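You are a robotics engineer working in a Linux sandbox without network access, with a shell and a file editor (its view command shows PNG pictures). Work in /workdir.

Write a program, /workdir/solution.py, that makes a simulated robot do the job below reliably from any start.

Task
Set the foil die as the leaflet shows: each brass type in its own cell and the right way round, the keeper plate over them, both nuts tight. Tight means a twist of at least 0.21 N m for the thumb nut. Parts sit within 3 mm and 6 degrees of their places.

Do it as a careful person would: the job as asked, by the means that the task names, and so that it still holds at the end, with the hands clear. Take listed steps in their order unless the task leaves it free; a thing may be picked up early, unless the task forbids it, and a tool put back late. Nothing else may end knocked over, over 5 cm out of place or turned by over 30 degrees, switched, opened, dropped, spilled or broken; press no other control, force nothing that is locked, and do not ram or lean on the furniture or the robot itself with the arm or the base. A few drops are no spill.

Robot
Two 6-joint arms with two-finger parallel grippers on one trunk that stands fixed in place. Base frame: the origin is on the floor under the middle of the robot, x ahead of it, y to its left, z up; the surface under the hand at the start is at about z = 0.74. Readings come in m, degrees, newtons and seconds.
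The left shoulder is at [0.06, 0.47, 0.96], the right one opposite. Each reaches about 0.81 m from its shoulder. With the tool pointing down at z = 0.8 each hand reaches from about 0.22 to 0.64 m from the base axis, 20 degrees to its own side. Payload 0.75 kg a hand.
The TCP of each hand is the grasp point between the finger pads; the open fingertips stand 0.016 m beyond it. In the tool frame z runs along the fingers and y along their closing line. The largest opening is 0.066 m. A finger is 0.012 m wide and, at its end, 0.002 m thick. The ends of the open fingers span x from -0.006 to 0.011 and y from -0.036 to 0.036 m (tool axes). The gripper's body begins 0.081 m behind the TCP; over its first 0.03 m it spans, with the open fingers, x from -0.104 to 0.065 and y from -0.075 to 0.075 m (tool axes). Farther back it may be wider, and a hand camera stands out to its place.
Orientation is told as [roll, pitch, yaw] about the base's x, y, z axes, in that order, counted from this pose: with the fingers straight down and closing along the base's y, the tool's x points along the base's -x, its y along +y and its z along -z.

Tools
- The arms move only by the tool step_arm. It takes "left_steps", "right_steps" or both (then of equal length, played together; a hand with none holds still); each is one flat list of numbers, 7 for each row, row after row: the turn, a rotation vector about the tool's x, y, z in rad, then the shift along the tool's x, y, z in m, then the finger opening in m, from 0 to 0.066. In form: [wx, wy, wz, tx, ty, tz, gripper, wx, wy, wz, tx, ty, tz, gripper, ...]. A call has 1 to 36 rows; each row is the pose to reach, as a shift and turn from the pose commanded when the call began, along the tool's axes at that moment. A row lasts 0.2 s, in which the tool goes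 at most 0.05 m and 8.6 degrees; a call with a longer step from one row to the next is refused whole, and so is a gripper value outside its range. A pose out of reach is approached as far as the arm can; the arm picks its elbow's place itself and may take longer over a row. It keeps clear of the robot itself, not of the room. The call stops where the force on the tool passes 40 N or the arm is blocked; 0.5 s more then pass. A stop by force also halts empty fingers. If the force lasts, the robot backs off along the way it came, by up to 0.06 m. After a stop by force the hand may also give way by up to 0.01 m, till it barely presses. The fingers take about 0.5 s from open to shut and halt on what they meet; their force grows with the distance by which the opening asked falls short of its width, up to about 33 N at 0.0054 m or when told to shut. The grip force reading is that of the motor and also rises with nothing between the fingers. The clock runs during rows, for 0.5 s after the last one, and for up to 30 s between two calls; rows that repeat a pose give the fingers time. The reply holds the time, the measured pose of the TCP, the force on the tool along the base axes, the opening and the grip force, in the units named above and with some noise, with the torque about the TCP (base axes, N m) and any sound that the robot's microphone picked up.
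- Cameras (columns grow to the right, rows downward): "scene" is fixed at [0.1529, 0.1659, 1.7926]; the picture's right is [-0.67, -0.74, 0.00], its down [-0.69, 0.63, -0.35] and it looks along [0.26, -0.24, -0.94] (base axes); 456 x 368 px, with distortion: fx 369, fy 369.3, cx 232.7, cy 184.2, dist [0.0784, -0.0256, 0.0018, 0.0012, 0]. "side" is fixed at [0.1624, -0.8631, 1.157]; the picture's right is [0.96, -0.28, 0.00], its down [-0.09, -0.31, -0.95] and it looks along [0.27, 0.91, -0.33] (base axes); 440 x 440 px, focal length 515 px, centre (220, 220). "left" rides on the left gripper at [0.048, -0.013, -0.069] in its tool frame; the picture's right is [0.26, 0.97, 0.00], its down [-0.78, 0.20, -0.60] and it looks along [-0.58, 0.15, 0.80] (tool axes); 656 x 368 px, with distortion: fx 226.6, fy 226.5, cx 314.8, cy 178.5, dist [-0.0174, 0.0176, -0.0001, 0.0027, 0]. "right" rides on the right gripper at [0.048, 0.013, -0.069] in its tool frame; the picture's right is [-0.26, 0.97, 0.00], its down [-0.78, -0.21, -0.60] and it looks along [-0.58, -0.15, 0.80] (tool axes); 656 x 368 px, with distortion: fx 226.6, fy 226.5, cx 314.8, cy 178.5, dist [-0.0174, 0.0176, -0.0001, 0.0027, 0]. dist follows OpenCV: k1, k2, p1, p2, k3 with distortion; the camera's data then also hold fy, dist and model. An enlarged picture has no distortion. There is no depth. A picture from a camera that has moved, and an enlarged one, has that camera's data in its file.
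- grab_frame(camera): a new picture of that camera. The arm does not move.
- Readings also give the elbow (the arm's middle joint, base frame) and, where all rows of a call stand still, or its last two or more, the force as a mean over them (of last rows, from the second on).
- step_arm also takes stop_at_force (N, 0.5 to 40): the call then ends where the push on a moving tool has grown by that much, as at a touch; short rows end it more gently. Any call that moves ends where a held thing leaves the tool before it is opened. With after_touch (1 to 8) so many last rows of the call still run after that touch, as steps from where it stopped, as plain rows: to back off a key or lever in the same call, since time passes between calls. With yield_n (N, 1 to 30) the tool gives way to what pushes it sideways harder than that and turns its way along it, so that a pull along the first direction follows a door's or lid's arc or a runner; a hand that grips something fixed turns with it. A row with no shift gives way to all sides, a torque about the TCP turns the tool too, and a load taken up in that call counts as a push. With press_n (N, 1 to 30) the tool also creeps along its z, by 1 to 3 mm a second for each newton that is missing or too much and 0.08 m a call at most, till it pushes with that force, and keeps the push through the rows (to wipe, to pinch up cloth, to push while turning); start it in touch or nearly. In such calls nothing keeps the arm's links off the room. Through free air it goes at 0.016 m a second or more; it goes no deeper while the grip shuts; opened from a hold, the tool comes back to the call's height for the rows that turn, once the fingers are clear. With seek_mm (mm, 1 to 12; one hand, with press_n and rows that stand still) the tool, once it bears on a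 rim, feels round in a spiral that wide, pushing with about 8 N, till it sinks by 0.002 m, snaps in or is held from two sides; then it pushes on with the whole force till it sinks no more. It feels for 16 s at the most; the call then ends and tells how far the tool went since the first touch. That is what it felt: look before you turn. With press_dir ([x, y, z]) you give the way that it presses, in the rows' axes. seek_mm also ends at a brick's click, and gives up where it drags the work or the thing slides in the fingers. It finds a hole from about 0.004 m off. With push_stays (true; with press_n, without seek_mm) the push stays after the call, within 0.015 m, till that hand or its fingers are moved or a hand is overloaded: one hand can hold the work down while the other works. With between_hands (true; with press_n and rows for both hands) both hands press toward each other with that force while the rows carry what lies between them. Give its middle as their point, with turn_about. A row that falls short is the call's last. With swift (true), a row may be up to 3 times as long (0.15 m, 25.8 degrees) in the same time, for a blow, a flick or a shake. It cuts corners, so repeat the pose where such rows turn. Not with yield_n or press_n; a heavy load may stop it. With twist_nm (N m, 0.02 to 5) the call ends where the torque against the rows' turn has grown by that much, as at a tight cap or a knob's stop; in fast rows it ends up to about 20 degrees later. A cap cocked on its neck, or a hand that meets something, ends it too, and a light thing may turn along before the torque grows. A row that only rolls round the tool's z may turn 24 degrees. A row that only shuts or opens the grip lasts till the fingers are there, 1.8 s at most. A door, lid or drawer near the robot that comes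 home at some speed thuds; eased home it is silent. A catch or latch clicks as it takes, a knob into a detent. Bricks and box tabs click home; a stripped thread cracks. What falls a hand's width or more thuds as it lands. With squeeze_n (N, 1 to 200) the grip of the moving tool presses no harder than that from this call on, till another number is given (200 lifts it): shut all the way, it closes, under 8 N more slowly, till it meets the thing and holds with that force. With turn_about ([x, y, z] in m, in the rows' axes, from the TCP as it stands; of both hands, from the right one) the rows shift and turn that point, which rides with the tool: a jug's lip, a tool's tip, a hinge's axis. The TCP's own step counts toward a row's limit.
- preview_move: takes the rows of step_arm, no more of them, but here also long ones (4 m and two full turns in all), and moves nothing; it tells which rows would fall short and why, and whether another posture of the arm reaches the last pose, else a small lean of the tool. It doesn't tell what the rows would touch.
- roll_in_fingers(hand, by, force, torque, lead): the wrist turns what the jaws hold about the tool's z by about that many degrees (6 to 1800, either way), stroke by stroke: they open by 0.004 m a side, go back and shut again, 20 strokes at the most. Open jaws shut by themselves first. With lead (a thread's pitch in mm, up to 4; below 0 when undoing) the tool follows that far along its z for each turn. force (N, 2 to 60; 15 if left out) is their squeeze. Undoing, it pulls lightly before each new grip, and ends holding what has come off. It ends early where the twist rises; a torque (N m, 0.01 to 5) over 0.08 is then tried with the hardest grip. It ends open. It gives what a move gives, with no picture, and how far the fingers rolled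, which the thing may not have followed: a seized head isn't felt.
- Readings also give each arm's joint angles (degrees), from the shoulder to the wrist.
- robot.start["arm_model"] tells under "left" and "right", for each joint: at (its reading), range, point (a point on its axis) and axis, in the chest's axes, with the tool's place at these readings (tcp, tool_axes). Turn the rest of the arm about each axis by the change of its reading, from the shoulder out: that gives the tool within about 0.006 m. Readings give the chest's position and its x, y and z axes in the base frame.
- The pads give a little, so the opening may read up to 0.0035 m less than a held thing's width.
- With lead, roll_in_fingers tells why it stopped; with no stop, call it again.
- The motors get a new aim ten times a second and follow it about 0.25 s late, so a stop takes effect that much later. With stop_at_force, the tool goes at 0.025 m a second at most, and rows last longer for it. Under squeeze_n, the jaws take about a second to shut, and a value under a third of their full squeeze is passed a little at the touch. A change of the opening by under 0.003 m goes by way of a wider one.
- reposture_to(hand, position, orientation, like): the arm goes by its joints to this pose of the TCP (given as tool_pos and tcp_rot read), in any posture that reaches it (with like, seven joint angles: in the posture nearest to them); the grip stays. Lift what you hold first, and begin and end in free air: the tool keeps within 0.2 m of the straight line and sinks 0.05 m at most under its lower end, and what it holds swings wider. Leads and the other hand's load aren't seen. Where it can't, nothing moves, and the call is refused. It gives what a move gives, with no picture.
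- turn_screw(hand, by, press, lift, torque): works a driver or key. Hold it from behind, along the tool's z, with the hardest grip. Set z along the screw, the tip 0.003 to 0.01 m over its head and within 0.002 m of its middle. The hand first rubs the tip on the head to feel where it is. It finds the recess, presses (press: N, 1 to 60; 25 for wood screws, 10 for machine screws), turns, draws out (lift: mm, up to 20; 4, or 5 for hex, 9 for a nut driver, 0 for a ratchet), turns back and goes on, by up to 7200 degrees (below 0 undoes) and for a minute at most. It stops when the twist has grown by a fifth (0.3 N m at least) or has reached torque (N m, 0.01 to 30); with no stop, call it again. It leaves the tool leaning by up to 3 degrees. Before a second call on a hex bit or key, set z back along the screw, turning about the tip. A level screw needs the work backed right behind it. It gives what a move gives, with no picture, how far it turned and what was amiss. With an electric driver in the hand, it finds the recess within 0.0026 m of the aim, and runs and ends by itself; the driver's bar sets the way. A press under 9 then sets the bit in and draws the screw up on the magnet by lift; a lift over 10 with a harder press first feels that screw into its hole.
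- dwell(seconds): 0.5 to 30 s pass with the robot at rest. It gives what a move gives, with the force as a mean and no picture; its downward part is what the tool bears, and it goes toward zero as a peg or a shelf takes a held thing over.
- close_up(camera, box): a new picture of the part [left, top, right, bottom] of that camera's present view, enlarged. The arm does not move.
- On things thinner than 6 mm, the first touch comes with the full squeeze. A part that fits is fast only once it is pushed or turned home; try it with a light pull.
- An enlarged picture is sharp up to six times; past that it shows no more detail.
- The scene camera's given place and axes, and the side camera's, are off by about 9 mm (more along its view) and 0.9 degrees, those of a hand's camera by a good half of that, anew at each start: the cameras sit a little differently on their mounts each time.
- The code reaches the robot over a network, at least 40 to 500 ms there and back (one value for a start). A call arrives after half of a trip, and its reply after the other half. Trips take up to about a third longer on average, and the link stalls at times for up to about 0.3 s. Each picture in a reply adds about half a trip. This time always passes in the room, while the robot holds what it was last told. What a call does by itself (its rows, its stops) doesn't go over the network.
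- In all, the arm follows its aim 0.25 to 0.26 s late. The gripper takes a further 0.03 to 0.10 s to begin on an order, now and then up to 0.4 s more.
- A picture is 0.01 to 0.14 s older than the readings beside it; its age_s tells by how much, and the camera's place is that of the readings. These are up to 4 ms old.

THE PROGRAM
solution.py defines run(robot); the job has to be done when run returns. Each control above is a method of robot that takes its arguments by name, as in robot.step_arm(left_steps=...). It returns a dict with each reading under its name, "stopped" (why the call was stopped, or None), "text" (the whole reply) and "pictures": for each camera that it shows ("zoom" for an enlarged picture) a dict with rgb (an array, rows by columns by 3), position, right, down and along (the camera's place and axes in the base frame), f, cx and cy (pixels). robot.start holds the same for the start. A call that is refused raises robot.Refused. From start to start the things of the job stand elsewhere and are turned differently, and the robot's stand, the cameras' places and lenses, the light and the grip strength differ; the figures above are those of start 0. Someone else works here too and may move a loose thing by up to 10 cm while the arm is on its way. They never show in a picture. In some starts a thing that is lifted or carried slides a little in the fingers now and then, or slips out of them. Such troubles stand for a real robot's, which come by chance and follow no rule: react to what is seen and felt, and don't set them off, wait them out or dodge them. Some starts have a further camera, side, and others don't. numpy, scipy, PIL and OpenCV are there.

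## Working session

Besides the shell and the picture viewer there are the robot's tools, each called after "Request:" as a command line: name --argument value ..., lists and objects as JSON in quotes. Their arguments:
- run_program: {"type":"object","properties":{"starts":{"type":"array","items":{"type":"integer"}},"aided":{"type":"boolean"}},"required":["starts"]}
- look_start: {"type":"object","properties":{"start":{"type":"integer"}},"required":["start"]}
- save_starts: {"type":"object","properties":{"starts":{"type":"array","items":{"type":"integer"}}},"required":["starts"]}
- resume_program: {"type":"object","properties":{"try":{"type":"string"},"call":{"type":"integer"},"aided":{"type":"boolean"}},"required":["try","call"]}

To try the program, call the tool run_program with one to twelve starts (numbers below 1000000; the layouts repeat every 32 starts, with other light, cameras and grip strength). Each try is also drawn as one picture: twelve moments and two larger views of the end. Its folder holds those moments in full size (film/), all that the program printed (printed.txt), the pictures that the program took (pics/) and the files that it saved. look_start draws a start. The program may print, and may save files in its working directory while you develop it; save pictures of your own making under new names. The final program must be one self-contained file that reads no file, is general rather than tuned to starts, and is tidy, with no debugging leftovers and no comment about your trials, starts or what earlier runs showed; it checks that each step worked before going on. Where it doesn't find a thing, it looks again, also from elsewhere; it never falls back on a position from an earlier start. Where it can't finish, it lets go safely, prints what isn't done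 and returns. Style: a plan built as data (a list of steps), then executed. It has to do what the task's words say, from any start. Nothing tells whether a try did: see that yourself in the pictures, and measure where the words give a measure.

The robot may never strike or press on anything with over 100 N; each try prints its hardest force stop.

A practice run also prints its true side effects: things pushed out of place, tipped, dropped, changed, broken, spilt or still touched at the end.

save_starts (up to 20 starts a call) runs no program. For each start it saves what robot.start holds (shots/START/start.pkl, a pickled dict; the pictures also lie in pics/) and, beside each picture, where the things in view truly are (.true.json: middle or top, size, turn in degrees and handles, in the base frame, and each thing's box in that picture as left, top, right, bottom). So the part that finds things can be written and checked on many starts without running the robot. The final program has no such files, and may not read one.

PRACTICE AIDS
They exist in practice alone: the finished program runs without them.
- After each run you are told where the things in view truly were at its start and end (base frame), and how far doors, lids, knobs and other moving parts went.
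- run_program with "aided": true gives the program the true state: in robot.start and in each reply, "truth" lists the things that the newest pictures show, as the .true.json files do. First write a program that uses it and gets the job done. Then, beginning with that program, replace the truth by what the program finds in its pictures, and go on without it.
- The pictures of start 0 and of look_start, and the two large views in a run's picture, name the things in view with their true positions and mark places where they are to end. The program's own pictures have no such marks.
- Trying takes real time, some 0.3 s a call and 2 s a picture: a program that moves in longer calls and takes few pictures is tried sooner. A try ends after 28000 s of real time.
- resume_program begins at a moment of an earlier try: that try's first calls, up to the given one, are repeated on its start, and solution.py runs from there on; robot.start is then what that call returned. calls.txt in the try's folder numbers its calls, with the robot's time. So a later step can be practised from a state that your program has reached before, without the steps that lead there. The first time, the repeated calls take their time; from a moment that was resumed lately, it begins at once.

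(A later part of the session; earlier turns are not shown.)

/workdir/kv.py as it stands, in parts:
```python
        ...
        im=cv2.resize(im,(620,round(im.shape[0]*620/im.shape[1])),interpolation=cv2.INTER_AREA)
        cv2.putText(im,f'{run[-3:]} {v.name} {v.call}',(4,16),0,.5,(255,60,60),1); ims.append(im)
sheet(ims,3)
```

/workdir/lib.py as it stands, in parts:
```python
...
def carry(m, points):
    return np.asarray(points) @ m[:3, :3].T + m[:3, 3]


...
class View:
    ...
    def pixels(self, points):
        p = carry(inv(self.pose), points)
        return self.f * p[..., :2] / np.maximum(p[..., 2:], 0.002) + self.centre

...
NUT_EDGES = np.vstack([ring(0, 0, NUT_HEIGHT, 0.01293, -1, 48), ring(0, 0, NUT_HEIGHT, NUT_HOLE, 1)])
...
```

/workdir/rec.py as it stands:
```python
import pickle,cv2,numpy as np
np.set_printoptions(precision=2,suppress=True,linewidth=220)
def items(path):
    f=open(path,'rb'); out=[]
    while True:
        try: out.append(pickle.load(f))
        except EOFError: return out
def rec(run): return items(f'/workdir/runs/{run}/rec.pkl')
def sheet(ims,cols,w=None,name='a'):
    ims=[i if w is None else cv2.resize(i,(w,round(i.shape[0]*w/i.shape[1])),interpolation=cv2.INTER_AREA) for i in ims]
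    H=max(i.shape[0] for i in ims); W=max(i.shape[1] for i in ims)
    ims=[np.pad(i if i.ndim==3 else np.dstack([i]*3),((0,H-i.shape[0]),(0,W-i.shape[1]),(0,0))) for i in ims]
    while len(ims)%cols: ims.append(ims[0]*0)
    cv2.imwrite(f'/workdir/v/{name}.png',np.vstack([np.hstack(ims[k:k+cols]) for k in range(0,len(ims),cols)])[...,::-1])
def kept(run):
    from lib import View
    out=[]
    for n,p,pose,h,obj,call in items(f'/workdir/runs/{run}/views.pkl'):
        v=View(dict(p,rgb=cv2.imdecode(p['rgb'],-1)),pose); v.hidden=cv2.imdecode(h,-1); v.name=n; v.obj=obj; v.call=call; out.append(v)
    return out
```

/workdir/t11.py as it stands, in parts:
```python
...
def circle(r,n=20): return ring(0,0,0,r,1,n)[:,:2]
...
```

Request:
run_program --starts '[98,99,102,103,104,105,106,107]'

```text
start 98: the program ran to its end; ended at 959 s after 375 calls; force stops 0; side effects: none; picture: runs/033_start98/film.png
truly, at the start (base frame, m): letter b type middle [0.38, -0.229, 0.754], turned -57.0 degrees; letter r type middle [0.38, 0.232, 0.754], turned -120.0 degrees; letter i type middle [0.452, 0.359, 0.754], turned 164.0 degrees; letter m type middle [0.6, -0.312, 0.754], turned 162.0 degrees; letter c type middle [0.382, 0.181, 0.754], turned 49.0 degrees; letter a type middle [0.583, -0.368, 0.754], turned 156.0 degrees; letter s type middle [0.478, 0.31, 0.754], turned -62.0 degrees; letter k type middle [0.377, -0.162, 0.754], turned -112.0 degrees; diamond type middle [0.487, 0.213, 0.754], turned -57.0 degrees; letter n type middle [0.57, -0.188, 0.754], turned 67.0 degrees; letter o type middle [0.433, 0.195, 0.754], turned -92.0 degrees; figure eight type middle [0.501, -0.249, 0.754], turned 98.0 degrees; diamond type middle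 [0.536, 0.223, 0.754], turned 132.0 degrees; keeper plate middle [0.641, 0.03, 0.761], turned -84.0 degrees; thumb nut middle [0.567, 0.297, 0.75], turned -164.0 degrees; thumb nut middle [0.651, -0.15, 0.75], turned -123.0 degrees
truly, at the end (base frame, m): letter b type middle [0.505, -0.071, 0.764], turned -90.0 degrees; letter r type middle [0.506, -0.051, 0.764], turned -90.0 degrees; letter i type middle [0.506, -0.03, 0.764], turned 90.0 degrees; letter m type middle [0.506, -0.011, 0.764], turned -90.0 degrees; letter c type middle [0.506, 0.01, 0.764], turned -90.0 degrees; letter a type middle [0.506, 0.03, 0.764], turned -90.0 degrees; letter s type middle [0.453, 0.23, 0.748], turned 42.0 degrees; letter k type middle [0.377, -0.162, 0.754], turned -112.0 degrees; diamond type middle [0.487, 0.213, 0.754], turned -57.0 degrees; letter n type middle [0.57, -0.188, 0.754], turned 67.0 degrees; letter o type middle [0.433, 0.195, 0.754], turned -92.0 degrees; figure eight type middle [0.501, -0.249, 0.754], turned 98.0 degrees; diamond type middle [0.536, 0.223, 0.754], turned 132.0 degrees; keeper plate middle [0.641, 0.03, 0.761], turned -84.0 degrees; thumb nut middle [0.567, 0.297, 0.75], turned -164.0 degrees; thumb nut middle [0.651, -0.15, 0.75], turned -123.0 degrees
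set the I in cell 6: the right arm was stopped
set the S in cell 2: the left arm was stopped
set the S in cell 2: no hand can bring the S to its place
set the S in cell 2: no hand can bring the S to its place
set the S in cell 2: no hand can bring the S to its place
set the S in cell 2: no hand can bring the S to its place
set the S in cell 2: no hand can bring the S to its place
set the S in cell 2: no hand can bring the S to its place
Not done: set the S in cell 2; set the K in cell 1; set the 8 in cell 10; set the o in cell 11; set the diamond in cell 9; set the N in cell 12; set the diamond in cell 13; check the types; lay the keeper; start the left nut; start the right nut; tighten the left nut; tighten the right nut; check the left nut's twist; clear the hands

start 99: the program ran to its end; ended at 1805 s after 739 calls; force stops 0; side effects: none; picture: runs/033_start99/film.png
truly, at the start (base frame, m): letter b type middle [0.384, -0.086, 0.754], turned -172.0 degrees; letter r type middle [0.445, 0.233, 0.754], turned -124.0 degrees; letter i type middle [0.666, 0.308, 0.754], turned -119.0 degrees; letter m type middle [0.44, -0.21, 0.754], turned -78.0 degrees; letter c type middle [0.293, 0.054, 0.754], turned 120.0 degrees; letter a type middle [0.608, -0.345, 0.754], turned 20.0 degrees; letter s type middle [0.506, 0.368, 0.754], turned 9.0 degrees; letter k type middle [0.356, -0.229, 0.754], turned 0.0 degrees; diamond type middle [0.575, 0.336, 0.754], turned 14.0 degrees; letter n type middle [0.55, -0.257, 0.754], turned -68.0 degrees; letter o type middle [0.486, 0.279, 0.754], turned -70.0 degrees; figure eight type middle [0.488, -0.267, 0.754], turned -6.0 degrees; diamond type middle [0.559, 0.253, 0.754], turned -83.0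 degrees; keeper plate middle [0.654, 0.042, 0.761], turned -90.0 degrees; thumb nut middle [0.739, 0.226, 0.75], turned 85.0 degrees; thumb nut middle [0.632, -0.128, 0.75], turned 173.0 degrees
truly, at the end (base frame, m): letter b type middle [0.506, -0.071, 0.764], turned -90.0 degrees; letter r type middle [0.505, -0.051, 0.764], turned -90.0 degrees; letter i type middle [0.506, -0.031, 0.764], turned -90.0 degrees; letter m type middle [0.506, -0.011, 0.764], turned -90.0 degrees; letter c type middle [0.506, 0.01, 0.764], turned -90.0 degrees; letter a type middle [0.506, 0.03, 0.764], turned -90.0 degrees; letter s type middle [0.506, 0.05, 0.764], turned -90.0 degrees; letter k type middle [0.506, 0.07, 0.764], turned -90.0 degrees; diamond type middle [0.444, -0.041, 0.764], turned -90.0 degrees; letter n type middle [0.444, -0.021, 0.764], turned -90.0 degrees; letter o type middle [0.444, 0.0, 0.764], turned -90.0 degrees; figure eight type middle [0.444, 0.019, 0.764], turned -90.0 degrees; diamond type middle [0.444, 0.04, 0.764], turned -90.0 degrees; keeper plate middle [0.476, -0.001, 0.765], turned -90.0 degrees; thumb nut middle [0.475, 0.121, 0.772], turned -50.0 degrees; thumb nut middle [0.475, -0.121, 0.772], turned 133.0 degrees
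set the M in cell 5: the M is not where it was
check the left nut's twist: no hand can turn the nut
check the left nut's twist: no hand can turn the nut
check the left nut's twist: no hand can turn the nut
check the left nut's twist: no hand can turn the nut
check the left nut's twist: no hand can turn the nut
check the left nut's twist: no hand can turn the nut
check the left nut's twist: no hand can turn the nut
Not done: check the left nut's twist; clear the hands

start 102: the program ran to its end; ended at 2185 s after 854 calls; force stops 0; side effects: none; picture: runs/033_start102/film.png
truly, at the start (base frame, m): letter b type middle [0.49, -0.258, 0.754], turned 140.0 degrees; letter r type middle [0.562, 0.12, 0.754], turned -100.0 degrees; letter i type middle [0.608, 0.241, 0.754], turned -110.0 degrees; letter m type middle [0.381, -0.354, 0.754], turned 121.0 degrees; letter c type middle [0.462, 0.162, 0.754], turned -52.0 degrees; letter a type middle [0.465, -0.366, 0.754], turned -78.0 degrees; letter s type middle [0.409, 0.194, 0.754], turned -42.0 degrees; letter k type middle [0.302, -0.174, 0.754], turned 13.0 degrees; diamond type middle [0.36, 0.242, 0.754], turned -35.0 degrees; letter n type middle [0.613, -0.229, 0.754], turned -72.0 degrees; letter o type middle [0.472, 0.236, 0.754], turned -93.0 degrees; figure eight type middle [0.419, -0.289, 0.754], turned -94.0 degrees; diamond type middle [0.57, 0.184, 0.754], turned -99.0 degrees; keeper plate middle [0.648, -0.06, 0.761], turned -93.0 degrees; thumb nut middle [0.691, 0.194, 0.75], turned -160.0 degrees; thumb nut middle [0.583, -0.372, 0.75], turned -54.0 degrees
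truly, at the end (base frame, m): letter b type middle [0.506, -0.12, 0.764], turned -90.0 degrees; letter r type middle [0.506, -0.101, 0.764], turned -90.0 degrees; letter i type middle [0.506, -0.08, 0.764], turned -90.0 degrees; letter m type middle [0.506, -0.061, 0.764], turned -90.0 degrees; letter c type middle [0.506, -0.04, 0.764], turned -91.0 degrees; letter a type middle [0.506, -0.021, 0.764], turned -90.0 degrees; letter s type middle [0.506, 0.0, 0.764], turned -91.0 degrees; letter k type middle [0.506, 0.02, 0.764], turned -90.0 degrees; diamond type middle [0.444, -0.09, 0.764], turned -90.0 degrees; letter n type middle [0.444, -0.07, 0.764], turned -90.0 degrees; letter o type middle [0.444, -0.05, 0.764], turned 90.0 degrees; figure eight type middle [0.444, -0.03, 0.764], turned -90.0 degrees; diamond type middle [0.444, -0.01, 0.764], turned -90.0 degrees; keeper plate middle [0.476, -0.049, 0.765], turned -90.0 degrees; thumb nut middle [0.475, 0.071, 0.772], turned 90.0 degrees; thumb nut middle [0.475, -0.171, 0.772], turned -64.0 degrees
set the M in cell 5: the right arm was stopped
set the o in cell 11: the left arm was stopped
check the left nut's twist: no hand can turn the nut
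check the left nut's twist: no hand can turn the nut
check the left nut's twist: no hand can turn the nut
check the left nut's twist: no hand can turn the nut
check the left nut's twist: no hand can turn the nut
check the left nut's twist: no hand can turn the nut
check the left nut's twist: no hand can turn the nut
Not done: check the left nut's twist; clear the hands

start 103: the program ran to its end; ended at 1828 s after 731 calls; force stops 1, the hardest at 46 N; side effects: none; picture: runs/033_start103/film.png
truly, at the start (base frame, m): letter b type middle [0.551, -0.323, 0.754], turned 99.0 degrees; letter r type middle [0.492, 0.108, 0.754], turned -111.0 degrees; letter i type middle [0.688, 0.252, 0.754], turned -173.0 degrees; letter m type middle [0.316, -0.348, 0.754], turned 40.0 degrees; letter c type middle [0.391, 0.092, 0.754], turned -52.0 degrees; letter a type middle [0.473, -0.38, 0.754], turned -82.0 degrees; letter s type middle [0.575, 0.294, 0.754], turned 74.0 degrees; letter k type middle [0.441, -0.339, 0.754], turned -73.0 degrees; diamond type middle [0.349, 0.204, 0.754], turned -90.0 degrees; letter n type middle [0.617, -0.3, 0.754], turned -135.0 degrees; letter o type middle [0.559, 0.174, 0.754], turned -62.0 degrees; figure eight type middle [0.616, -0.371, 0.754], turned -63.0 degrees; diamond type middle [0.581, 0.101, 0.754], turned -139.0 degrees; keeper plate middle [0.642, -0.09, 0.761], turned -89.0 degrees; thumb nut middle [0.694, 0.136, 0.75], turned -119.0 degrees; thumb nut middle [0.668, -0.336, 0.75], turned -34.0 degrees
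truly, at the end (base frame, m): letter b type middle [0.506, -0.17, 0.764], turned -90.0 degrees; letter r type middle [0.506, -0.151, 0.764], turned -90.0 degrees; letter i type middle [0.506, -0.13, 0.764], turned 90.0 degrees; letter m type middle [0.506, -0.111, 0.764], turned -90.0 degrees; letter c type middle [0.506, -0.09, 0.764], turned -90.0 degrees; letter a type middle [0.506, -0.071, 0.764], turned -90.0 degrees; letter s type middle [0.506, -0.05, 0.764], turned -90.0 degrees; letter k type middle [0.506, -0.031, 0.764], turned -90.0 degrees; diamond type middle [0.444, -0.141, 0.764], turned -90.0 degrees; letter n type middle [0.444, -0.121, 0.764], turned -90.0 degrees; letter o type middle [0.444, -0.1, 0.764], turned -90.0 degrees; figure eight type middle [0.444, -0.08, 0.764], turned -90.0 degrees; diamond type middle [0.444, -0.06, 0.764], turned -90.0 degrees; keeper plate middle [0.474, -0.1, 0.765], turned -90.0 degrees; thumb nut middle [0.475, 0.021, 0.772], turned 163.0 degrees; thumb nut middle [0.475, -0.221, 0.78], turned -14.0 degrees
set the I in cell 6: the I is not where it was
start the left nut: the nut is not where it was
tighten the left nut: the left arm was stopped
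tighten the left nut: no hand can turn the nut
tighten the left nut: no hand can turn the nut
tighten the left nut: no hand can turn the nut
tighten the left nut: no hand can turn the nut
tighten the left nut: no hand can turn the nut
tighten the left nut: no hand can turn the nut
Not done: tighten the left nut; tighten the right nut; check the left nut's twist; clear the hands

start 104: the program ran to its end; ended at 2250 s after 809 calls; force stops 0; side effects: none; picture: runs/033_start104/film.png
truly, at the start (base frame, m): letter b type middle [0.525, -0.213, 0.754], turned -18.0 degrees; letter r type middle [0.463, 0.23, 0.754], turned 89.0 degrees; letter i type middle [0.598, 0.253, 0.754], turned 99.0 degrees; letter m type middle [0.359, -0.295, 0.754], turned 6.0 degrees; letter c type middle [0.359, 0.148, 0.754], turned -126.0 degrees; letter a type middle [0.447, -0.311, 0.754], turned -104.0 degrees; letter s type middle [0.456, 0.328, 0.754], turned 19.0 degrees; letter k type middle [0.336, -0.163, 0.754], turned 85.0 degrees; diamond type middle [0.293, 0.257, 0.754], turned -172.0 degrees; letter n type middle [0.637, -0.182, 0.754], turned -5.0 degrees; letter o type middle [0.54, 0.307, 0.754], turned -121.0 degrees; figure eight type middle [0.516, -0.3, 0.754], turned -10.0 degrees; diamond type middle [0.575, 0.203, 0.754], turned 76.0 degrees; keeper plate middle [0.622, 0.0, 0.761], turned -90.0 degrees; thumb nut middle [0.646, 0.206, 0.75], turned 67.0 degrees; thumb nut middle [0.605, -0.32, 0.75], turned -37.0 degrees
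truly, at the end (base frame, m): letter b type middle [0.506, -0.071, 0.764], turned -90.0 degrees; letter r type middle [0.506, -0.05, 0.764], turned -90.0 degrees; letter i type middle [0.506, -0.031, 0.764], turned -90.0 degrees; letter m type middle [0.506, -0.01, 0.764], turned -90.0 degrees; letter c type middle [0.506, 0.009, 0.764], turned -90.0 degrees; letter a type middle [0.506, 0.03, 0.764], turned -90.0 degrees; letter s type middle [0.506, 0.05, 0.764], turned -90.0 degrees; letter k type middle [0.506, 0.07, 0.764], turned -90.0 degrees; diamond type middle [0.444, -0.04, 0.764], turned 90.0 degrees; letter n type middle [0.444, -0.02, 0.764], turned 90.0 degrees; letter o type middle [0.444, 0.0, 0.764], turned 90.0 degrees; figure eight type middle [0.444, 0.02, 0.764], turned -90.0 degrees; diamond type middle [0.444, 0.04, 0.764], turned 90.0 degrees; keeper plate middle [0.475, -0.001, 0.765], turned -90.0 degrees; thumb nut middle [0.475, 0.121, 0.772], turned 38.0 degrees; thumb nut middle [0.475, -0.121, 0.772], turned -46.0 degrees
set the I in cell 6: the I is not where it was
set the I in cell 6: the right arm was stopped
check the left nut's twist: no hand can turn the nut
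check the left nut's twist: no hand can turn the nut
check the left nut's twist: no hand can turn the nut
check the left nut's twist: no hand can turn the nut
check the left nut's twist: no hand can turn the nut
check the left nut's twist: no hand can turn the nut
check the left nut's twist: no hand can turn the nut
Not done: check the left nut's twist; clear the hands

start 105: the program ran to its end; ended at 1977 s after 713 calls; force stops 0; side effects: none; picture: runs/033_start105/film.png
truly, at the start (base frame, m): letter b type middle [0.563, -0.292, 0.754], turned -146.0 degrees; letter r type middle [0.452, 0.153, 0.754], turned -35.0 degrees; letter i type middle [0.629, 0.139, 0.754], turned 118.0 degrees; letter m type middle [0.513, -0.346, 0.754], turned -25.0 degrees; letter c type middle [0.398, 0.173, 0.754], turned -157.0 degrees; letter a type middle [0.395, -0.461, 0.754], turned -96.0 degrees; letter s type middle [0.66, 0.229, 0.754], turned -147.0 degrees; letter k type middle [0.256, -0.148, 0.754], turned -75.0 degrees; diamond type middle [0.531, 0.256, 0.754], turned 177.0 degrees; letter n type middle [0.514, -0.244, 0.754], turned -55.0 degrees; letter o type middle [0.442, 0.229, 0.754], turned 127.0 degrees; figure eight type middle [0.415, -0.245, 0.754], turned -112.0 degrees; diamond type middle [0.521, 0.144, 0.754], turned -28.0 degrees; keeper plate middle [0.62, -0.043, 0.761], turned -89.0 degrees; thumb nut middle [0.687, 0.142, 0.75], turned 107.0 degrees; thumb nut middle [0.646, -0.222, 0.75], turned -91.0 degrees
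truly, at the end (base frame, m): letter b type middle [0.506, -0.12, 0.764], turned -90.0 degrees; letter r type middle [0.506, -0.1, 0.764], turned -89.0 degrees; letter i type middle [0.506, -0.08, 0.764], turned 90.0 degrees; letter m type middle [0.506, -0.06, 0.764], turned -90.0 degrees; letter c type middle [0.506, -0.041, 0.764], turned -90.0 degrees; letter a type middle [0.506, -0.021, 0.764], turned -90.0 degrees; letter s type middle [0.506, 0.0, 0.764], turned -90.0 degrees; letter k type middle [0.506, 0.02, 0.764], turned -90.0 degrees; diamond type middle [0.444, -0.09, 0.764], turned 90.0 degrees; letter n type middle [0.444, -0.07, 0.764], turned 91.0 degrees; letter o type middle [0.444, -0.05, 0.764], turned 91.0 degrees; figure eight type middle [0.444, -0.03, 0.764], turned -90.0 degrees; diamond type middle [0.444, -0.01, 0.764], turned -90.0 degrees; keeper plate middle [0.476, -0.049, 0.765], turned -90.0 degrees; thumb nut middle [0.475, 0.071, 0.772], turned 79.0 degrees; thumb nut middle [0.475, -0.171, 0.772], turned -118.0 degrees
check the left nut's twist: no hand can turn the nut
check the left nut's twist: no hand can turn the nut
check the left nut's twist: no hand can turn the nut
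check the left nut's twist: no hand can turn the nut
check the left nut's twist: no hand can turn the nut
check the left nut's twist: no hand can turn the nut
check the left nut's twist: no hand can turn the nut
Not done: check the left nut's twist; clear the hands

start 106: the program ran to its end; ended at 1816 s after 669 calls; force stops 0; side effects: none; picture: runs/033_start106/film.png
truly, at the start (base frame, m): letter b type middle [0.516, -0.273, 0.754], turned 139.0 degrees; letter r type middle [0.374, 0.026, 0.754], turned 63.0 degrees; letter i type middle [0.622, 0.307, 0.754], turned 93.0 degrees; letter m type middle [0.309, -0.236, 0.754], turned 11.0 degrees; letter c type middle [0.341, 0.175, 0.754], turned -179.0 degrees; letter a type middle [0.516, -0.417, 0.754], turned -176.0 degrees; letter s type middle [0.604, 0.197, 0.754], turned -87.0 degrees; letter k type middle [0.34, -0.149, 0.754], turned -4.0 degrees; diamond type middle [0.501, 0.19, 0.754], turned 126.0 degrees; letter n type middle [0.489, -0.323, 0.754], turned -77.0 degrees; letter o type middle [0.454, 0.302, 0.754], turned -127.0 degrees; figure eight type middle [0.434, -0.273, 0.754], turned -124.0 degrees; diamond type middle [0.578, 0.134, 0.754], turned -12.0 degrees; keeper plate middle [0.618, -0.083, 0.761], turned -94.0 degrees; thumb nut middle [0.668, 0.095, 0.75], turned -87.0 degrees; thumb nut middle [0.573, -0.301, 0.75], turned 103.0 degrees
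truly, at the end (base frame, m): letter b type middle [0.506, -0.12, 0.764], turned -90.0 degrees; letter r type middle [0.506, -0.1, 0.764], turned -90.0 degrees; letter i type middle [0.506, -0.08, 0.764], turned 90.0 degrees; letter m type middle [0.506, -0.06, 0.764], turned -90.0 degrees; letter c type middle [0.506, -0.04, 0.764], turned -90.0 degrees; letter a type middle [0.506, -0.02, 0.764], turned -90.0 degrees; letter s type middle [0.506, 0.0, 0.764], turned -90.0 degrees; letter k type middle [0.506, 0.02, 0.764], turned -90.0 degrees; diamond type middle [0.444, -0.01, 0.764], turned 90.0 degrees; letter n type middle [0.444, -0.07, 0.764], turned -90.0 degrees; letter o type middle [0.444, -0.05, 0.764], turned 90.0 degrees; figure eight type middle [0.444, -0.03, 0.764], turned -90.0 degrees; diamond type middle [0.444, -0.09, 0.764], turned -90.0 degrees; keeper plate middle [0.476, -0.049, 0.765], turned -90.0 degrees; thumb nut middle [0.475, 0.071, 0.772], turned -58.0 degrees; thumb nut middle [0.475, -0.171, 0.772], turned 101.0 degrees
check the left nut's twist: no hand can turn the nut
check the left nut's twist: no hand can turn the nut
check the left nut's twist: no hand can turn the nut
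check the left nut's twist: no hand can turn the nut
check the left nut's twist: no hand can turn the nut
check the left nut's twist: no hand can turn the nut
check the left nut's twist: no hand can turn the nut
Not done: check the left nut's twist; clear the hands

start 107: the program ran to its end; ended at 1962 s after 716 calls; force stops 0; side effects: none; picture: runs/033_start107/film.png
truly, at the start (base frame, m): letter b type middle [0.458, -0.322, 0.754], turned 108.0 degrees; letter r type middle [0.428, 0.216, 0.754], turned 97.0 degrees; letter i type middle [0.608, 0.191, 0.754], turned -77.0 degrees; letter m type middle [0.343, -0.229, 0.754], turned -74.0 degrees; letter c type middle [0.414, 0.137, 0.754], turned -171.0 degrees; letter a type middle [0.654, -0.349, 0.754], turned 52.0 degrees; letter s type middle [0.608, 0.227, 0.754], turned -84.0 degrees; letter k type middle [0.428, -0.254, 0.754], turned -147.0 degrees; diamond type middle [0.369, 0.204, 0.754], turned -39.0 degrees; letter n type middle [0.565, -0.26, 0.754], turned 144.0 degrees; letter o type middle [0.48, 0.202, 0.754], turned -82.0 degrees; figure eight type middle [0.446, -0.382, 0.754], turned 50.0 degrees; diamond type middle [0.547, 0.132, 0.754], turned -4.0 degrees; keeper plate middle [0.635, -0.073, 0.761], turned -92.0 degrees; thumb nut middle [0.67, 0.111, 0.75], turned -73.0 degrees; thumb nut middle [0.583, -0.349, 0.75], turned 72.0 degrees
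truly, at the end (base frame, m): letter b type middle [0.506, -0.12, 0.764], turned -90.0 degrees; letter r type middle [0.506, -0.1, 0.764], turned -90.0 degrees; letter i type middle [0.506, -0.081, 0.764], turned -90.0 degrees; letter m type middle [0.506, -0.06, 0.764], turned -90.0 degrees; letter c type middle [0.506, -0.04, 0.764], turned -90.0 degrees; letter a type middle [0.506, -0.02, 0.764], turned -90.0 degrees; letter s type middle [0.506, 0.0, 0.764], turned -90.0 degrees; letter k type middle [0.506, 0.02, 0.764], turned -90.0 degrees; diamond type middle [0.444, -0.09, 0.764], turned -90.0 degrees; letter n type middle [0.444, -0.07, 0.764], turned -90.0 degrees; letter o type middle [0.444, -0.051, 0.764], turned -90.0 degrees; figure eight type middle [0.444, -0.03, 0.764], turned -90.0 degrees; diamond type middle [0.444, -0.011, 0.764], turned -90.0 degrees; keeper plate middle [0.475, -0.05, 0.765], turned -90.0 degrees; thumb nut middle [0.475, 0.071, 0.772], turned -46.0 degrees; thumb nut middle [0.475, -0.171, 0.772], turned 61.0 degrees
set the M in cell 5: the right arm was stopped
check the left nut's twist: no hand can turn the nut
check the left nut's twist: no hand can turn the nut
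check the left nut's twist: no hand can turn the nut
check the left nut's twist: no hand can turn the nut
check the left nut's twist: no hand can turn the nut
check the left nut's twist: no hand can turn the nut
check the left nut's twist: no hand can turn the nut
Not done: check the left nut's twist; clear the hands
```

```bash
cd /workdir; grep -n -A40 "set the S in cell 2', 0" runs/033_start98/log.txt | grep -v "spot" | cut -c1-200 | head -40; grep -n "spot\|search" runs/033_start98/log.txt | tail -12; echo; awk '/start the left nut/{p=1} p' runs/033_start103/log.txt | grep -v '^spot' | cut -c1-200 | awk '/tighten the left nut., 2/{exit} {print}' | tail -75
```

```text
172:== call 243 ('set the S in cell 2', 0) t 600.0 real 448
173-MOVE S left lean 12 0.022 [0.49 0.3  0.74] 0 None
174-refind S 0.98 [-0.2  0.4  0.1 -0.2  0.2 -1.6]
175-at grip [ 1.3 -1.2  0.7 -0.1 -0.3 -0.1]
176-gripped 0.0212 22.6
177-  #251 STOPPED step_arm stopped in row 10 (left hand): the held thing left the tool; the commanded pose is now the measured one
178-TROUBLE set the S in cell 2 the left arm was stopped
179-== call 252 ('set the S in cell 2', 1) t 620.3 real 463
195-search S [466. 214. 750.] score 146 tilt 90 [463.3  215.43 740.  ]
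196-TROUBLE set the S in cell 2 no hand can bring the S to its place
197-== call 271 ('set the S in cell 2', 2) t 653.0 real 509
280:spot [ 186. -620.] nut 0.36 0.12 [ 192.26 -609.46  740.02]
281:spot [ 240. -620.] nut 0.28 0.0 [ 239.42 -610.1   739.98]
282:spot [ 582. -206.] N 0.95 0.71 [ 579.45 -204.57  740.  ]
283:spot [ 578. -160.] nut 0.5 0.0 [ 575.5 -158.   740. ]
284:spot [ 386. -180.] K 0.95 0.78 [ 385.98 -176.56  739.89]
285:spot [ 662. -166.] nut 0.95 0.9 [ 661.21 -166.94  740.44]
286:spot [ 510. -268.] 8 0.96 0.67 [ 509.37 -265.32  739.75]
287:spot [ 322. -620.] nut 0.31 0.0 [ 337.1  -611.61  740.07]
288:spot [ 344. -620.] nut 0.32 0.0 [ 339.5 -611.   740. ]
289:spot [ 296. -620.] nut 0.3 0.0 [ 305.42 -611.4   740.05]
290:spot [ 394. -620.] nut 0.3 0.0 [ 403.  -610.5  740. ]
291:search S [466. 214. 750.] score 143 tilt 90 [464.57 214.   740.  ]

== call 480 ('start the left nut', 1) t 1239.8 real 888
search nut [710.25 143.32 740.33] score 93 tilt 0 [707.56 146.17 740.  ]
MOVE nut left lean 50 0.028 [0.71 0.15 0.74] 0 None
refind nut 0.89 [ 0.8 -0.5 -1.1 -0.1  0.   0. ]
at grip [-0.2 -0.1  0.4  0.1  0.1 -0.4]
gripped 0.0262 33.3
hold nut 0.83 67 0.97 [ 0.1  0.5 -0.   0.1 -0.2  0. ] 0.0262
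  above [0.7 0.3 2.8]
  down  [ 0.   0.9 -8.3]
  nut 0.92 58 0.81 [-0.2   1.83  8.87]
== call 517 ('start the right nut', 0) t 1319.1 real 962
search nut [ 685.84 -328.63  740.13] score 90 tilt 0 [ 685.84 -330.05  740.  ]
MOVE nut right lean 10 0.028 [ 0.69 -0.33  0.74] 0 None
refind nut 0.92 [-0.2  1.1  0.7  0.1 -0.   0. ]
at grip [ 0.2 -0.5  1.4 -0.1 -0.2  0. ]
gripped 0.0262 32.9
hold nut 0.84 38 0.6 [-1.  -0.3 -0.4  0.3  0.   0. ] 0.0262
  above [-0.2  0.6  3. ]
  down  [-1.   0.  -6.9]
  nut 0.93 60 0.83 [-0.78 -0.21  9.93]
== call 540 ('tighten the left nut', 0) t 1391.9 real 1028
STROKES left 25 24 -114
  nut 0.91 54 0.75 [-0.28  0.13  8.89]
    twist 23 0.06 [-0.2 -0.2  0.1 -0.2 -0.2 -0.4] 0.0262 32.4
  nut 0.91 54 0.75 [-0.55 -0.26  8.94]
stroke 0.06399782618353417 0.008935959882723665
    twist 23 -0.01 [ 1.3  0.   1.4 -0.   0.1 -0.1] 0.0269 32.9
  nut 0.91 44 0.61 [-2.19 -0.74  9.04]
stroke 0 0.009044638513607817
    twist 23 -0.04 [ 0.1 -0.   0.  -0.1 -0.1  0. ] 0.0262 33.6
  nut 0.92 44 0.61 [-1.28 -0.64  8.39]
stroke 0 0.008392012055673304
    twist 23 -0.03 [ 0.7 -0.3  0.9 -0.3 -0.  -0.2] 0.0266 33.0
  nut 0.93 40 0.56 [-1.71 -0.8   8.21]
stroke 0 0.008212266615809094
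    twist 23 0.03 [-2.1 -0.3 -2.8 -0.6 -0.4 -0.5] 0.0269 32.5
  nut 0.94 40 0.56 [-1.66 -0.36  7.97]
stroke 0.034190012777772644 0.0079745259336087
    twist 23 -0.03 [ 2.6 -0.3  4.8 -0.   0.1 -0.3] 0.0262 33.1
  nut 0.94 38 0.53 [-2.   -0.68  7.6 ]
stroke 0 0.0076023329645159565
    twist 23 -0.04 [ 0.4  0.3  0.6  0.2 -0.1  0.1] 0.0269 32.7
  nut 0.93 35 0.49 [-1.96 -0.96  7.38]
stroke 0 0.007381157423880347
    twist 23 -0.01 [ 1.1 -0.1  1.1  0.   0.1 -0.2] 0.0266 33.0
  nut 0.93 37 0.51 [-2.03 -0.79  6.83]
stroke 0 0.006830304095460482
    twist 23 -0.02 [ 0.4 -0.1 -0.3 -0.3 -0.1 -0.5] 0.0262 32.9
  nut 0.92 31 0.43 [-2.25 -1.27  6.89]
stroke 0 0.006891822072546128
    twist 23 -0.05 [-0.8 -0.  -0.6  0.1 -0.2  0.2] 0.0269 33.2
  nut 0.93 45 0.62 [-1.9  -1.2   6.07]
stroke 0 0.006068075833130071
    twist 23 -0.03 [-0.6 -0.2 -0.3 -0.2 -0.1 -0.3] 0.0262 33.0
  nut 0.92 34 0.47 [-2.2  -1.33  5.8 ]
stroke 0 0.0057991599749807055
    twist 23 0.08 [ 0.9 -0.3  0.2 -0.4 -0.2 -0.5] 0.0266 32.9
  nut 0.91 39 0.54 [-2.39 -1.33  5.41]
stroke 0.08442369797680319 0.005414781124655321
    twist 23 0.02 [-0.7 -0.1 -0.7 -0.3 -0.3 -0.2] 0.0266 32.6
  nut 0.9 41 0.57 [-1.83 -0.62  4.46]
stroke 0.01992741195406689 0.0044554566115643235
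    twist 23 -0.02 [ 0.6 -0.2  2.6 -0.1 -0.  -0.2] 0.0262 33.4
  nut 0.91 33 0.46 [-2.55 -1.34  4.4 ]
stroke 0 0.00439759422092123
    twist 23 -0.1 [ 0.4  0.  -1.1 -0.3 -0.1 -0.2] 0.0269 32.9
  nut 0.9 37 0.51 [-2.4  -1.32  4.17]
stroke 0 0.0041678078077931335
    twist 23 0.18 [-1.3 -0.2 -1.  -0.1 -0.1 -0.7] 0.0262 32.8
  nut 0.9 31 0.43 [-2.55 -1.28  3.82]
stroke 0.18001479684779642 0.0038229179386599643
  #674 STOPPED step_arm stopped in row 15 (left hand): the force on the tool passed its limit at 46 N (the readings are from after the stop); the commanded pose is now the measured one
TROUBLE tighten the left nut the left arm was stopped
== call 675 ('tighten the left nut', 1) t 1790.5 real 1376
TROUBLE tighten the left nut no hand can turn the nut
```

```bash
cd /workdir && python3 - <<'EOF'
from rec import *
R=rec('033_start103')
for k in range(655,677):
    n,a,r=R[k]
    s='left'
    print(k,n,len(a.get('left_steps',[]))//7, r.get('left_tool_pos'), r.get('left_tcp_rot'), r.get('left_contact_force'), r.get('left_torque'), r.get('left_opening'), r.get('left_joint angles'))
EOF
for s in 99 102 104 105 106 107; do echo "=== $s"; awk '/tighten the left nut/{p=1} p' runs/033_start$s/log.txt | grep -E "STROKES|twist [0-9]" | awk '{ if ($1=="STROKES") print; else { if ($3>0.1 || 0) print } }' | cut -c1-120; done
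```

```text
655 step_arm 15 [0.4785, 0.0208, 0.7946] [2.1, -27.4, 23.1] [-2.0, 3.2, 0.4] [0.12, 0.09, 0.1] 0.0392 [55.6, 67.7, 0.0, 31.3, -27.8, 78.9, 84.1]
656 step_arm 6 [0.4798, 0.0237, 0.7909] [2.2, -27.6, 23.6] [-8.3, 12.1, -1.2] [-0.15, -0.15, -0.09] 0.0392 [55.4, 67.6, 0.0, 32.2, -28.0, 78.4, 84.9]
657 step_arm 6 [0.477, 0.0226, 0.7902] [2.6, -27.3, 22.9] [-5.2, 6.2, -0.3] [-0.1, 0.05, 0.0] 0.0392 [55.6, 67.5, 0.0, 32.5, -27.8, 78.4, 84.4]
658 step_arm 3 [0.4769, 0.0232, 0.7903] [2.7, -27.2, 22.9] [0.5, -2.9, -0.2] [-0.08, -0.05, -0.05] 0.0269 [55.6, 67.4, 0.0, 32.7, -27.8, 78.5, 84.4]
659 step_arm 25 [0.4787, 0.0293, 0.7844] [-1.6, -22.2, -114.2] [-19.4, 15.4, 2.0] [-0.24, -0.42, 0.11] 0.0269 [39.5, 64.4, 0.0, 38.4, 22.7, 74.0, -80.9]
660 step_arm 3 [0.478, 0.0315, 0.7808] [-1.9, -21.8, -113.7] [14.1, -12.3, -1.3] [0.18, 0.19, -0.09] 0.0388 [39.5, 64.3, 0.0, 39.4, 22.4, 73.4, -80.6]
661 step_arm 6 [0.4774, 0.0314, 0.8147] [-2.1, -21.3, -113.9] [-3.3, 3.2, -1.9] [0.05, -0.1, -0.03] 0.0388 [39.6, 61.9, 0.0, 37.4, 21.5, 77.8, -78.8]
662 step_arm 29 [0.4784, 0.023, 0.8259] [2.2, -27.4, 23.6] [-9.1, 13.3, 0.1] [-0.13, -0.21, -0.08] 0.0388 [55.5, 65.2, 0.0, 30.3, -27.6, 82.3, 82.9]
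663 close_up 0 None None None None None None
664 step_arm 15 [0.4773, 0.0244, 0.7855] [2.8, -27.2, 23.0] [-5.8, 8.9, -0.9] [-0.08, -0.15, -0.05] 0.0388 [55.5, 67.7, 0.0, 33.0, -27.8, 78.0, 84.7]
665 step_arm 6 [0.4781, 0.0235, 0.7895] [2.4, -27.4, 23.2] [-2.1, 3.8, -0.8] [-0.06, -0.13, -0.07] 0.0388 [55.5, 67.3, 0.0, 33.1, -27.9, 77.9, 84.7]
666 step_arm 3 [0.4779, 0.0238, 0.7905] [2.5, -27.2, 23.1] [-9.9, 14.8, -0.3] [-0.14, -0.31, -0.13] 0.0262 [55.5, 67.3, 0.0, 32.8, -27.8, 78.3, 84.5]
667 step_arm 25 [0.4779, 0.0279, 0.7848] [-2.0, -22.2, -113.6] [-19.4, 14.8, 2.4] [-0.15, -0.17, 0.3] 0.0262 [39.6, 64.8, 0.0, 37.6, 22.7, 74.5, -80.0]
668 step_arm 3 [0.479, 0.029, 0.7846] [-2.1, -21.8, -113.2] [-12.6, 10.0, -0.8] [-0.25, -0.19, 0.09] 0.0392 [39.6, 64.8, 0.0, 37.5, 22.3, 74.6, -79.5]
669 step_arm 6 [0.4794, 0.0297, 0.8154] [-1.9, -21.5, -113.8] [-5.6, 5.4, -2.1] [-0.02, -0.17, 0.02] 0.0392 [39.6, 62.5, 0.0, 36.0, 21.6, 78.2, -78.5]
670 step_arm 29 [0.4781, 0.0233, 0.8259] [2.4, -27.6, 23.4] [1.8, -2.5, 0.4] [0.02, -0.07, 0.0] 0.0392 [55.6, 64.9, 0.0, 31.0, -27.8, 82.1, 82.9]
671 close_up 0 None None None None None None
672 step_arm 15 [0.4768, 0.0236, 0.7887] [2.4, -27.2, 23.4] [8.8, -13.1, -0.6] [0.19, 0.1, 0.11] 0.0392 [55.5, 67.4, 0.0, 33.0, -27.7, 78.1, 85.0]
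673 step_arm 3 [0.4768, 0.0237, 0.7886] [2.4, -27.2, 23.4] [7.3, -13.6, 0.2] [0.32, 0.22, 0.25] 0.0266 [55.5, 67.4, 0.0, 33.1, -27.8, 78.1, 85.0]
674 step_arm 17 [0.4653, 0.0437, 0.7791] [1.4, -18.1, -55.4] [-4.5, 6.6, 2.4] [0.22, 0.24, -0.04] 0.0 [45.9, 48.5, 0.0, 70.6, 2.2, 43.0, -10.7]
675 reposture_to 0 [0.4658, 0.0443, 0.7786] [1.6, -18.2, -55.2] [4.0, -4.0, -1.3] [-0.18, -0.17, 0.0] 0.0 [45.9, 48.5, 0.0, 70.7, 2.0, 42.7, -10.4]
676 step_arm 12 [0.4666, 0.0462, 0.8265] [2.1, -18.1, -55.3] [1.6, -1.7, -2.1] [-0.05, -0.09, 0.01] 0.0 [45.9, 43.6, 0.0, 70.0, 1.0, 48.3, -9.6]
=== 99
STROKES left 0 126 -210
    twist 27 0.17 [ 0.7  0.3  0.1 -0.   0.2 -0.9] 0.0267 32.9
    twist 28 0.17 [ 0.5  0.3  0.2  0.2  0.  -0.8] 0.0267 33.2
    twist 29 0.19 [-0.1  0.3  0.4  0.3  0.1 -0.7] 0.0267 32.7
    twist 30 0.23 [-0.   0.1  0.3 -0.  -0.2 -0.7] 0.0261 33.5
    twist 31 0.25 [ 0.2  0.2  0.4  0.2  0.2 -1.2] 0.0261 33.2
    twist 32 0.36 [ 0.2  0.   0.3  0.2  0.1 -1.7] 0.0264 33.4
    twist 33 0.48 [ 0.5 -0.3 -0.   0.2 -0.1 -2. ] 0.0264 32.8
STROKES right 0 210 -126
    twist 12 0.11 [ 0.8 -0.   0.2 -0.2  0.1  0.1] 0.0261 33.1
    twist 30 0.27 [ 0.7  0.5 -0.1  0.  -0.1 -0.9] 0.0261 32.9
    twist 31 0.44 [ 0.6  0.5 -0.1  0.1  0.3 -1.5] 0.0261 33.2
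=== 102
STROKES left 0 126 -210
    twist 33 0.24 [ 1.  -0.2  0.1  0.2  0.1 -0.7] 0.0265 21.8
    twist 34 0.38 [ 0.5 -0.1 -0.1 -0.   0.1 -1.2] 0.0265 21.8
    twist 35 0.21 [ 0.3 -0.1  0.1  0.2 -0.1 -1. ] 0.0269 21.9
STROKES right 0 204 -132
    twist 43 0.11 [ 0.2 -0.2  0.1  0.1  0.  -0.3] 0.0265 21.6
    twist 27 0.12 [ 1.2 -0.3 -0.9 -0.2  0.3 -0.5] 0.0265 21.6
    twist 33 0.28 [ 0.2 -0.1 -1.   0.1  0.1 -1.1] 0.0269 21.8
    twist 34 0.16 [-0.2 -0.1 -0.9  0.2  0.1 -1. ] 0.0269 22.2
    twist 35 0.15 [-0.6 -0.6 -0.6  0.1 -0.  -0.5] 0.0269 22.0
    twist 39 0.19 [-1.2 -0.4 -0.7 -0.  -0.1 -1. ] 0.0269 21.6
    twist 40 0.16 [-0.9 -0.5 -0.5  0.1  0.1 -0.5] 0.0269 22.5
    twist 44 0.17 [-0.4 -0.3 -0.1  0.2  0.1 -0.6] 0.0269 22.0
    twist 48 0.32 [ 0.7 -0.3 -0.2  0.4  0.2 -1. ] 0.0267 21.5
    twist 49 0.16 [ 0.4 -0.3 -0.2  0.2 -0.2 -0.9] 0.0269 22.0
    twist 50 0.15 [ 0.7 -0.4 -0.2  0.2 -0.  -0.7] 0.0269 22.4
    twist 54 0.22 [ 0.6  0.2 -0.5 -0.  -0.1 -1.4] 0.0269 22.1
    twist 55 0.12 [ 0.7  0.2 -0.6 -0.  -0.1 -0.4] 0.0269 22.3
    twist 3 0.2 [ 1.5  0.5 -1.5 -0.   0.1 -1.3] 0.0267 21.4
    twist 4 0.15 [ 1.3  0.6 -0.8 -0.   0.2 -0.7] 0.0269 22.5
    twist 5 0.17 [ 0.9  0.7 -0.8  0.2 -0.  -0.4] 0.0269 22.1
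    twist 9 0.16 [ 1.7  0.8 -0.1 -0.2  0.  -0.7] 0.0269 21.8
    twist 10 0.14 [ 1.5  0.8  0.2 -0.1  0.1 -0.3] 0.0269 22.3
    twist 14 0.18 [ 1.5  0.4 -0.1 -0.3  0.3 -0.8] 0.0269 22.2
    twist 15 0.16 [-0.1  0.4  0.1 -0.3 -0.1 -0.6] 0.0269 22.3
    twist 19 0.18 [-1.2  0.1 -0.1 -0.3 -0.  -0.8] 0.0269 22.0
    twist 23 0.29 [-1.4  0.2 -0.4 -0.  -0.2 -1.1] 0.0267 21.9
    twist 24 0.2 [-0.6  0.4 -0.5  0.1  0.1 -1.4] 0.0269 21.6
    twist 25 0.13 [-0.4  0.1 -0.6 -0.3 -0.1 -0.5] 0.0269 22.0
    twist 29 0.18 [-1.2 -0.2 -0.3 -0.2  0.  -0.4] 0.0269 22.1
    twist 30 0.14 [-0.8 -0.1 -0.2  0.1 -0.1 -0.8] 0.0269 22.1
    twist 34 0.21 [ 0.  -0.3 -0.9 -0.  -0.  -1.1] 0.0269 22.2
    twist 38 0.34 [-0.1 -0.3 -0.6  0.   0.2 -1. ] 0.0265 22.0
    twist 39 0.23 [-1.2 -0.4 -0.5  0.1 -0.3 -0.9] 0.0269 22.5
=== 104
STROKES left 0 126 -210
    twist 24 0.12 [ 0.4  0.2  0.7  0.1 -0.  -0.1] 0.0262 33.5
    twist 30 0.11 [ 0.5 -0.   0.5  0.1 -0.  -0.4] 0.0262 32.8
    twist 33 0.41 [ 0.4 -0.2  0.4  0.1 -0.  -1.7] 0.0262 33.2
STROKES right 0 204 -132
    twist 33 0.24 [-0.   0.1 -0.2  0.  -0.  -1. ] 0.0262 32.8
    twist 34 0.32 [-0.1  0.1 -0.4  0.2 -0.2 -1. ] 0.0262 32.7
    twist 35 0.45 [ 0.2 -0.2 -0.2 -0.1 -0.  -1.2] 0.0262 33.1
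=== 105
STROKES left 0 126 -210
    twist 6 0.12 [-0.5  0.5  0.6 -0.2  0.1 -0.4] 0.0265 32.8
    twist 27 0.12 [-0.9 -0.5  0.3 -0.1  0.2  0.1] 0.0263 33.4
    twist 34 0.2 [-0.6 -0.1  0.3 -0.2 -0.1 -0.3] 0.0263 32.6
    twist 35 0.28 [-0.4  0.1  0.3  0.  -0.1 -1.2] 0.0263 33.0
    twist 36 0.41 [-0.4  0.2  0.3 -0.  -0.1 -1.6] 0.0263 32.7
STROKES right 0 210 -126
    twist 54 0.12 [ 0.1 -0.3  0.3  0.1 -0.1 -0.7] 0.0263 33.2
    twist 30 0.13 [ 0.4  0.2  0.1  0.2  0.  -0.9] 0.0263 32.9
    twist 31 0.27 [ 0.2  0.2  0.1  0.2  0.  -1.3] 0.0263 33.5
    twist 32 0.37 [ 0.2  0.2  0.1  0.1 -0.  -1.8] 0.0263 32.8
    twist 33 0.42 [ 0.4  0.2  0.1  0.1 -0.  -1.9] 0.0263 32.9
=== 106
STROKES left 0 120 -216
    twist 51 0.12 [ 0.2 -1.1  0.   0.2  0.1 -0.3] 0.0264 30.8
    twist 15 0.12 [ 1.5  1.3  0.3 -0.4 -0.  -0.3] 0.0264 31.7
    twist 31 0.23 [ 1.8  0.2 -0.2  0.2  0.4 -0.9] 0.0261 30.6
    twist 32 0.27 [ 1.3  0.1  0.6  0.2  0.1 -1.3] 0.0264 31.0
    twist 33 0.47 [ 1.2 -0.   0.2  0.1  0.2 -1.7] 0.0264 30.7
STROKES right 0 210 -126
    twist 30 0.24 [-0.4 -0.2 -1.4  0.2 -0.1 -1. ] 0.0261 31.0
    twist 31 0.38 [-0.7 -0.1 -1.4  0.2 -0.2 -1.4] 0.0261 31.0
=== 107
STROKES left 0 126 -210
    twist 36 0.29 [-0.7 -0.2  0.5  0.  -0.4 -1. ] 0.0262 33.3
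    twist 37 0.4 [-0.3 -0.1  0.3  0.   0.2 -1. ] 0.0262 33.2
STROKES right 0 204 -132
    twist 53 0.11 [-0.3 -0.1 -0.   0.1 -0.  -0.4] 0.0262 33.4
    twist 30 0.18 [ 0.1  0.3 -0.8  0.1  0.1 -1.1] 0.0262 32.8
    twist 31 0.35 [ 0.2  0.2 -0.7  0.1  0.1 -1.4] 0.0262 32.6
    twist 32 0.31 [-0.2  0.1 -0.7  0.1 -0.  -1.4] 0.0262 33.1
    twist 33 0.3 [-0.3  0.1 -0.7  0.2 -0.1 -1.5] 0.0267 32.7
    twist 34 0.26 [-0.3  0.1 -0.7 -0.1  0.1 -0.9] 0.0268 32.8
    twist 35 0.21 [-0.1  0.1 -0.7  0.2 -0.  -0.8] 0.0267 33.2
```

```bash
cd /workdir && for s in 99 102 104 105 106 107; do echo "=== $s"; awk '/tighten the left nut/{p=1} p' runs/033_start$s/log.txt | grep -E "STROKES|  nut " | awk '{ if ($1=="STROKES") printf "\n%s: ", $0; else { gsub(/[\[\]]/," "); printf "(%s %.1f %.1f %.1f) ", $4,$5,$6,$7 } }'; echo; done; cat > nv.py <<'EOF'
import sys
from lib import *
from rec import *
ims=[]
for run,a,b,st in [x.split(':') for x in sys.argv[1:]]:
    V=[v for v in kept(run) if v.name=='nut' and int(a)<=v.call<=int(b)][::int(st)]
    for v in V:
        im=(255*(v.rgb/255.)**.8).astype(np.uint8).copy()
        for u in v.pixels(carry(v.obj,NUT_EDGES[:,:3])): cv2.circle(im,tuple(np.round(u).astype(int).tolist()),2,(255,0,0),-1)
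        im=cv2.resize(im,(460,round(im.shape[0]*460/im.shape[1])),interpolation=cv2.INTER_AREA)
        cv2.putText(im,f'{run[-3:]} {v.name} {v.call}',(4,16),0,.5,(255,60,60),1); ims.append(im)
sheet(ims,4)
EOF
python3 nv.py 033_start103:541:680:2 033_start102:540:700:4
```

```text
=== 99

STROKES left 0 126 -210: (0.79 0.1 0.5 9.4) (0.86 0.3 0.4 8.4) (0.85 0.0 0.4 7.4) (0.83 0.2 0.4 6.0) (0.88 0.2 0.3 5.2) (0.82 0.1 0.4 3.9) (0.86 0.3 0.4 2.7) (0.85 0.2 0.3 2.3) 
STROKES right 0 210 -126: (0.96 0.4 0.0 10.0) (1.0 0.6 -0.1 8.6) (0.97 0.6 -0.3 7.3) (0.96 0.7 -0.4 6.5) (0.96 0.4 -0.2 5.4) (0.99 0.6 -0.4 4.0) (0.96 0.6 -0.4 2.9) (0.93 0.6 -0.6 2.2) 
=== 102

STROKES left 0 126 -210: (0.79 -0.2 -0.4 9.4) (0.88 -0.2 -0.1 8.2) (0.9 -0.1 -0.3 7.3) (0.83 -0.0 -0.1 5.9) (0.89 -0.3 -0.2 5.1) (0.86 -0.2 -0.2 3.7) (0.86 -0.3 -0.0 2.5) (0.85 -0.5 -0.0 2.0) 
STROKES right 0 204 -132: (0.81 0.2 -0.4 9.5) (0.81 0.1 -0.6 8.5) (0.83 -0.0 -0.5 7.5) (0.82 0.1 -0.3 6.2) (0.75 0.4 -0.4 5.1) (0.78 0.1 -0.2 3.8) (0.78 0.1 -0.4 2.8) (0.83 -0.2 -0.7 2.0) (0.78 0.1 -0.5 1.9) 
=== 104

STROKES left 0 126 -210: (0.82 -0.2 0.1 9.7) (0.89 -0.0 -0.1 8.5) (0.89 0.0 0.1 7.5) (0.88 -0.2 0.1 6.5) (0.85 -0.2 0.0 5.3) (0.86 -0.1 -0.1 4.0) (0.85 -0.2 -0.0 3.2) (0.85 -0.1 0.1 1.9) 
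STROKES right 0 204 -132: (0.99 0.3 -0.4 9.6) (0.99 0.1 -0.4 8.5) (0.94 0.1 -0.4 7.3) (0.96 0.2 -0.2 6.2) (0.99 0.1 -0.6 5.2) (0.94 0.3 -0.5 4.0) (0.92 0.2 -0.1 3.0) (0.93 0.2 -0.1 2.2) 
=== 105

STROKES left 0 126 -210: (0.83 -0.2 -0.7 9.7) (0.9 0.1 -0.8 8.8) (0.89 -0.0 -0.7 7.5) (0.81 -0.0 -0.7 6.5) (0.92 -0.3 -0.9 5.4) (0.88 -0.1 -0.8 4.1) (0.83 -0.1 -0.8 2.8) (0.9 -0.1 -0.7 2.4) 
STROKES right 0 210 -126: (0.92 0.3 0.1 9.3) (0.94 0.1 0.0 8.3) (0.9 0.3 -0.1 7.2) (0.93 0.2 0.1 6.0) (0.89 0.4 -0.1 4.8) (0.9 0.4 -0.1 3.9) (0.93 0.4 -0.1 2.7) (0.85 0.1 -0.2 1.9) 
=== 106

STROKES left 0 120 -216: (0.71 -0.6 0.9 9.1) (0.83 -0.7 0.8 8.1) (0.81 -0.3 0.8 6.8) (0.79 -0.3 0.8 5.8) (0.81 -0.3 0.6 4.7) (0.85 -0.3 0.8 3.5) (0.85 -0.4 0.7 2.2) (0.85 -0.5 0.8 1.6) 
STROKES right 0 210 -126: (0.83 0.1 -0.2 10.2) (0.83 0.2 -0.3 9.2) (0.82 0.4 -0.0 8.2) (0.89 0.3 0.1 6.9) (0.89 0.3 -0.1 5.9) (0.85 0.1 -0.1 4.7) (0.83 0.3 -0.1 3.5) (0.86 0.1 -0.0 2.7) 
=== 107

STROKES left 0 126 -210: (0.89 -0.0 -0.3 9.6) (0.81 0.0 -0.4 8.6) (0.88 -0.2 -0.3 7.6) (0.83 -0.0 -0.3 6.2) (0.82 -0.2 -0.4 5.0) (0.88 -0.3 -0.4 4.1) (0.86 -0.1 -0.6 2.9) (0.82 -0.1 -0.3 1.9) 
STROKES right 0 204 -132: (0.75 -0.4 -0.4 9.8) (0.85 -0.5 -0.2 8.8) (0.83 -0.0 -0.5 7.6) (0.89 -0.2 -0.4 6.4) (0.82 -0.4 -0.5 5.5) (0.83 -0.6 -0.4 4.3) (0.76 -0.5 -0.3 3.4) (0.76 -0.4 -0.2 2.4) 
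```

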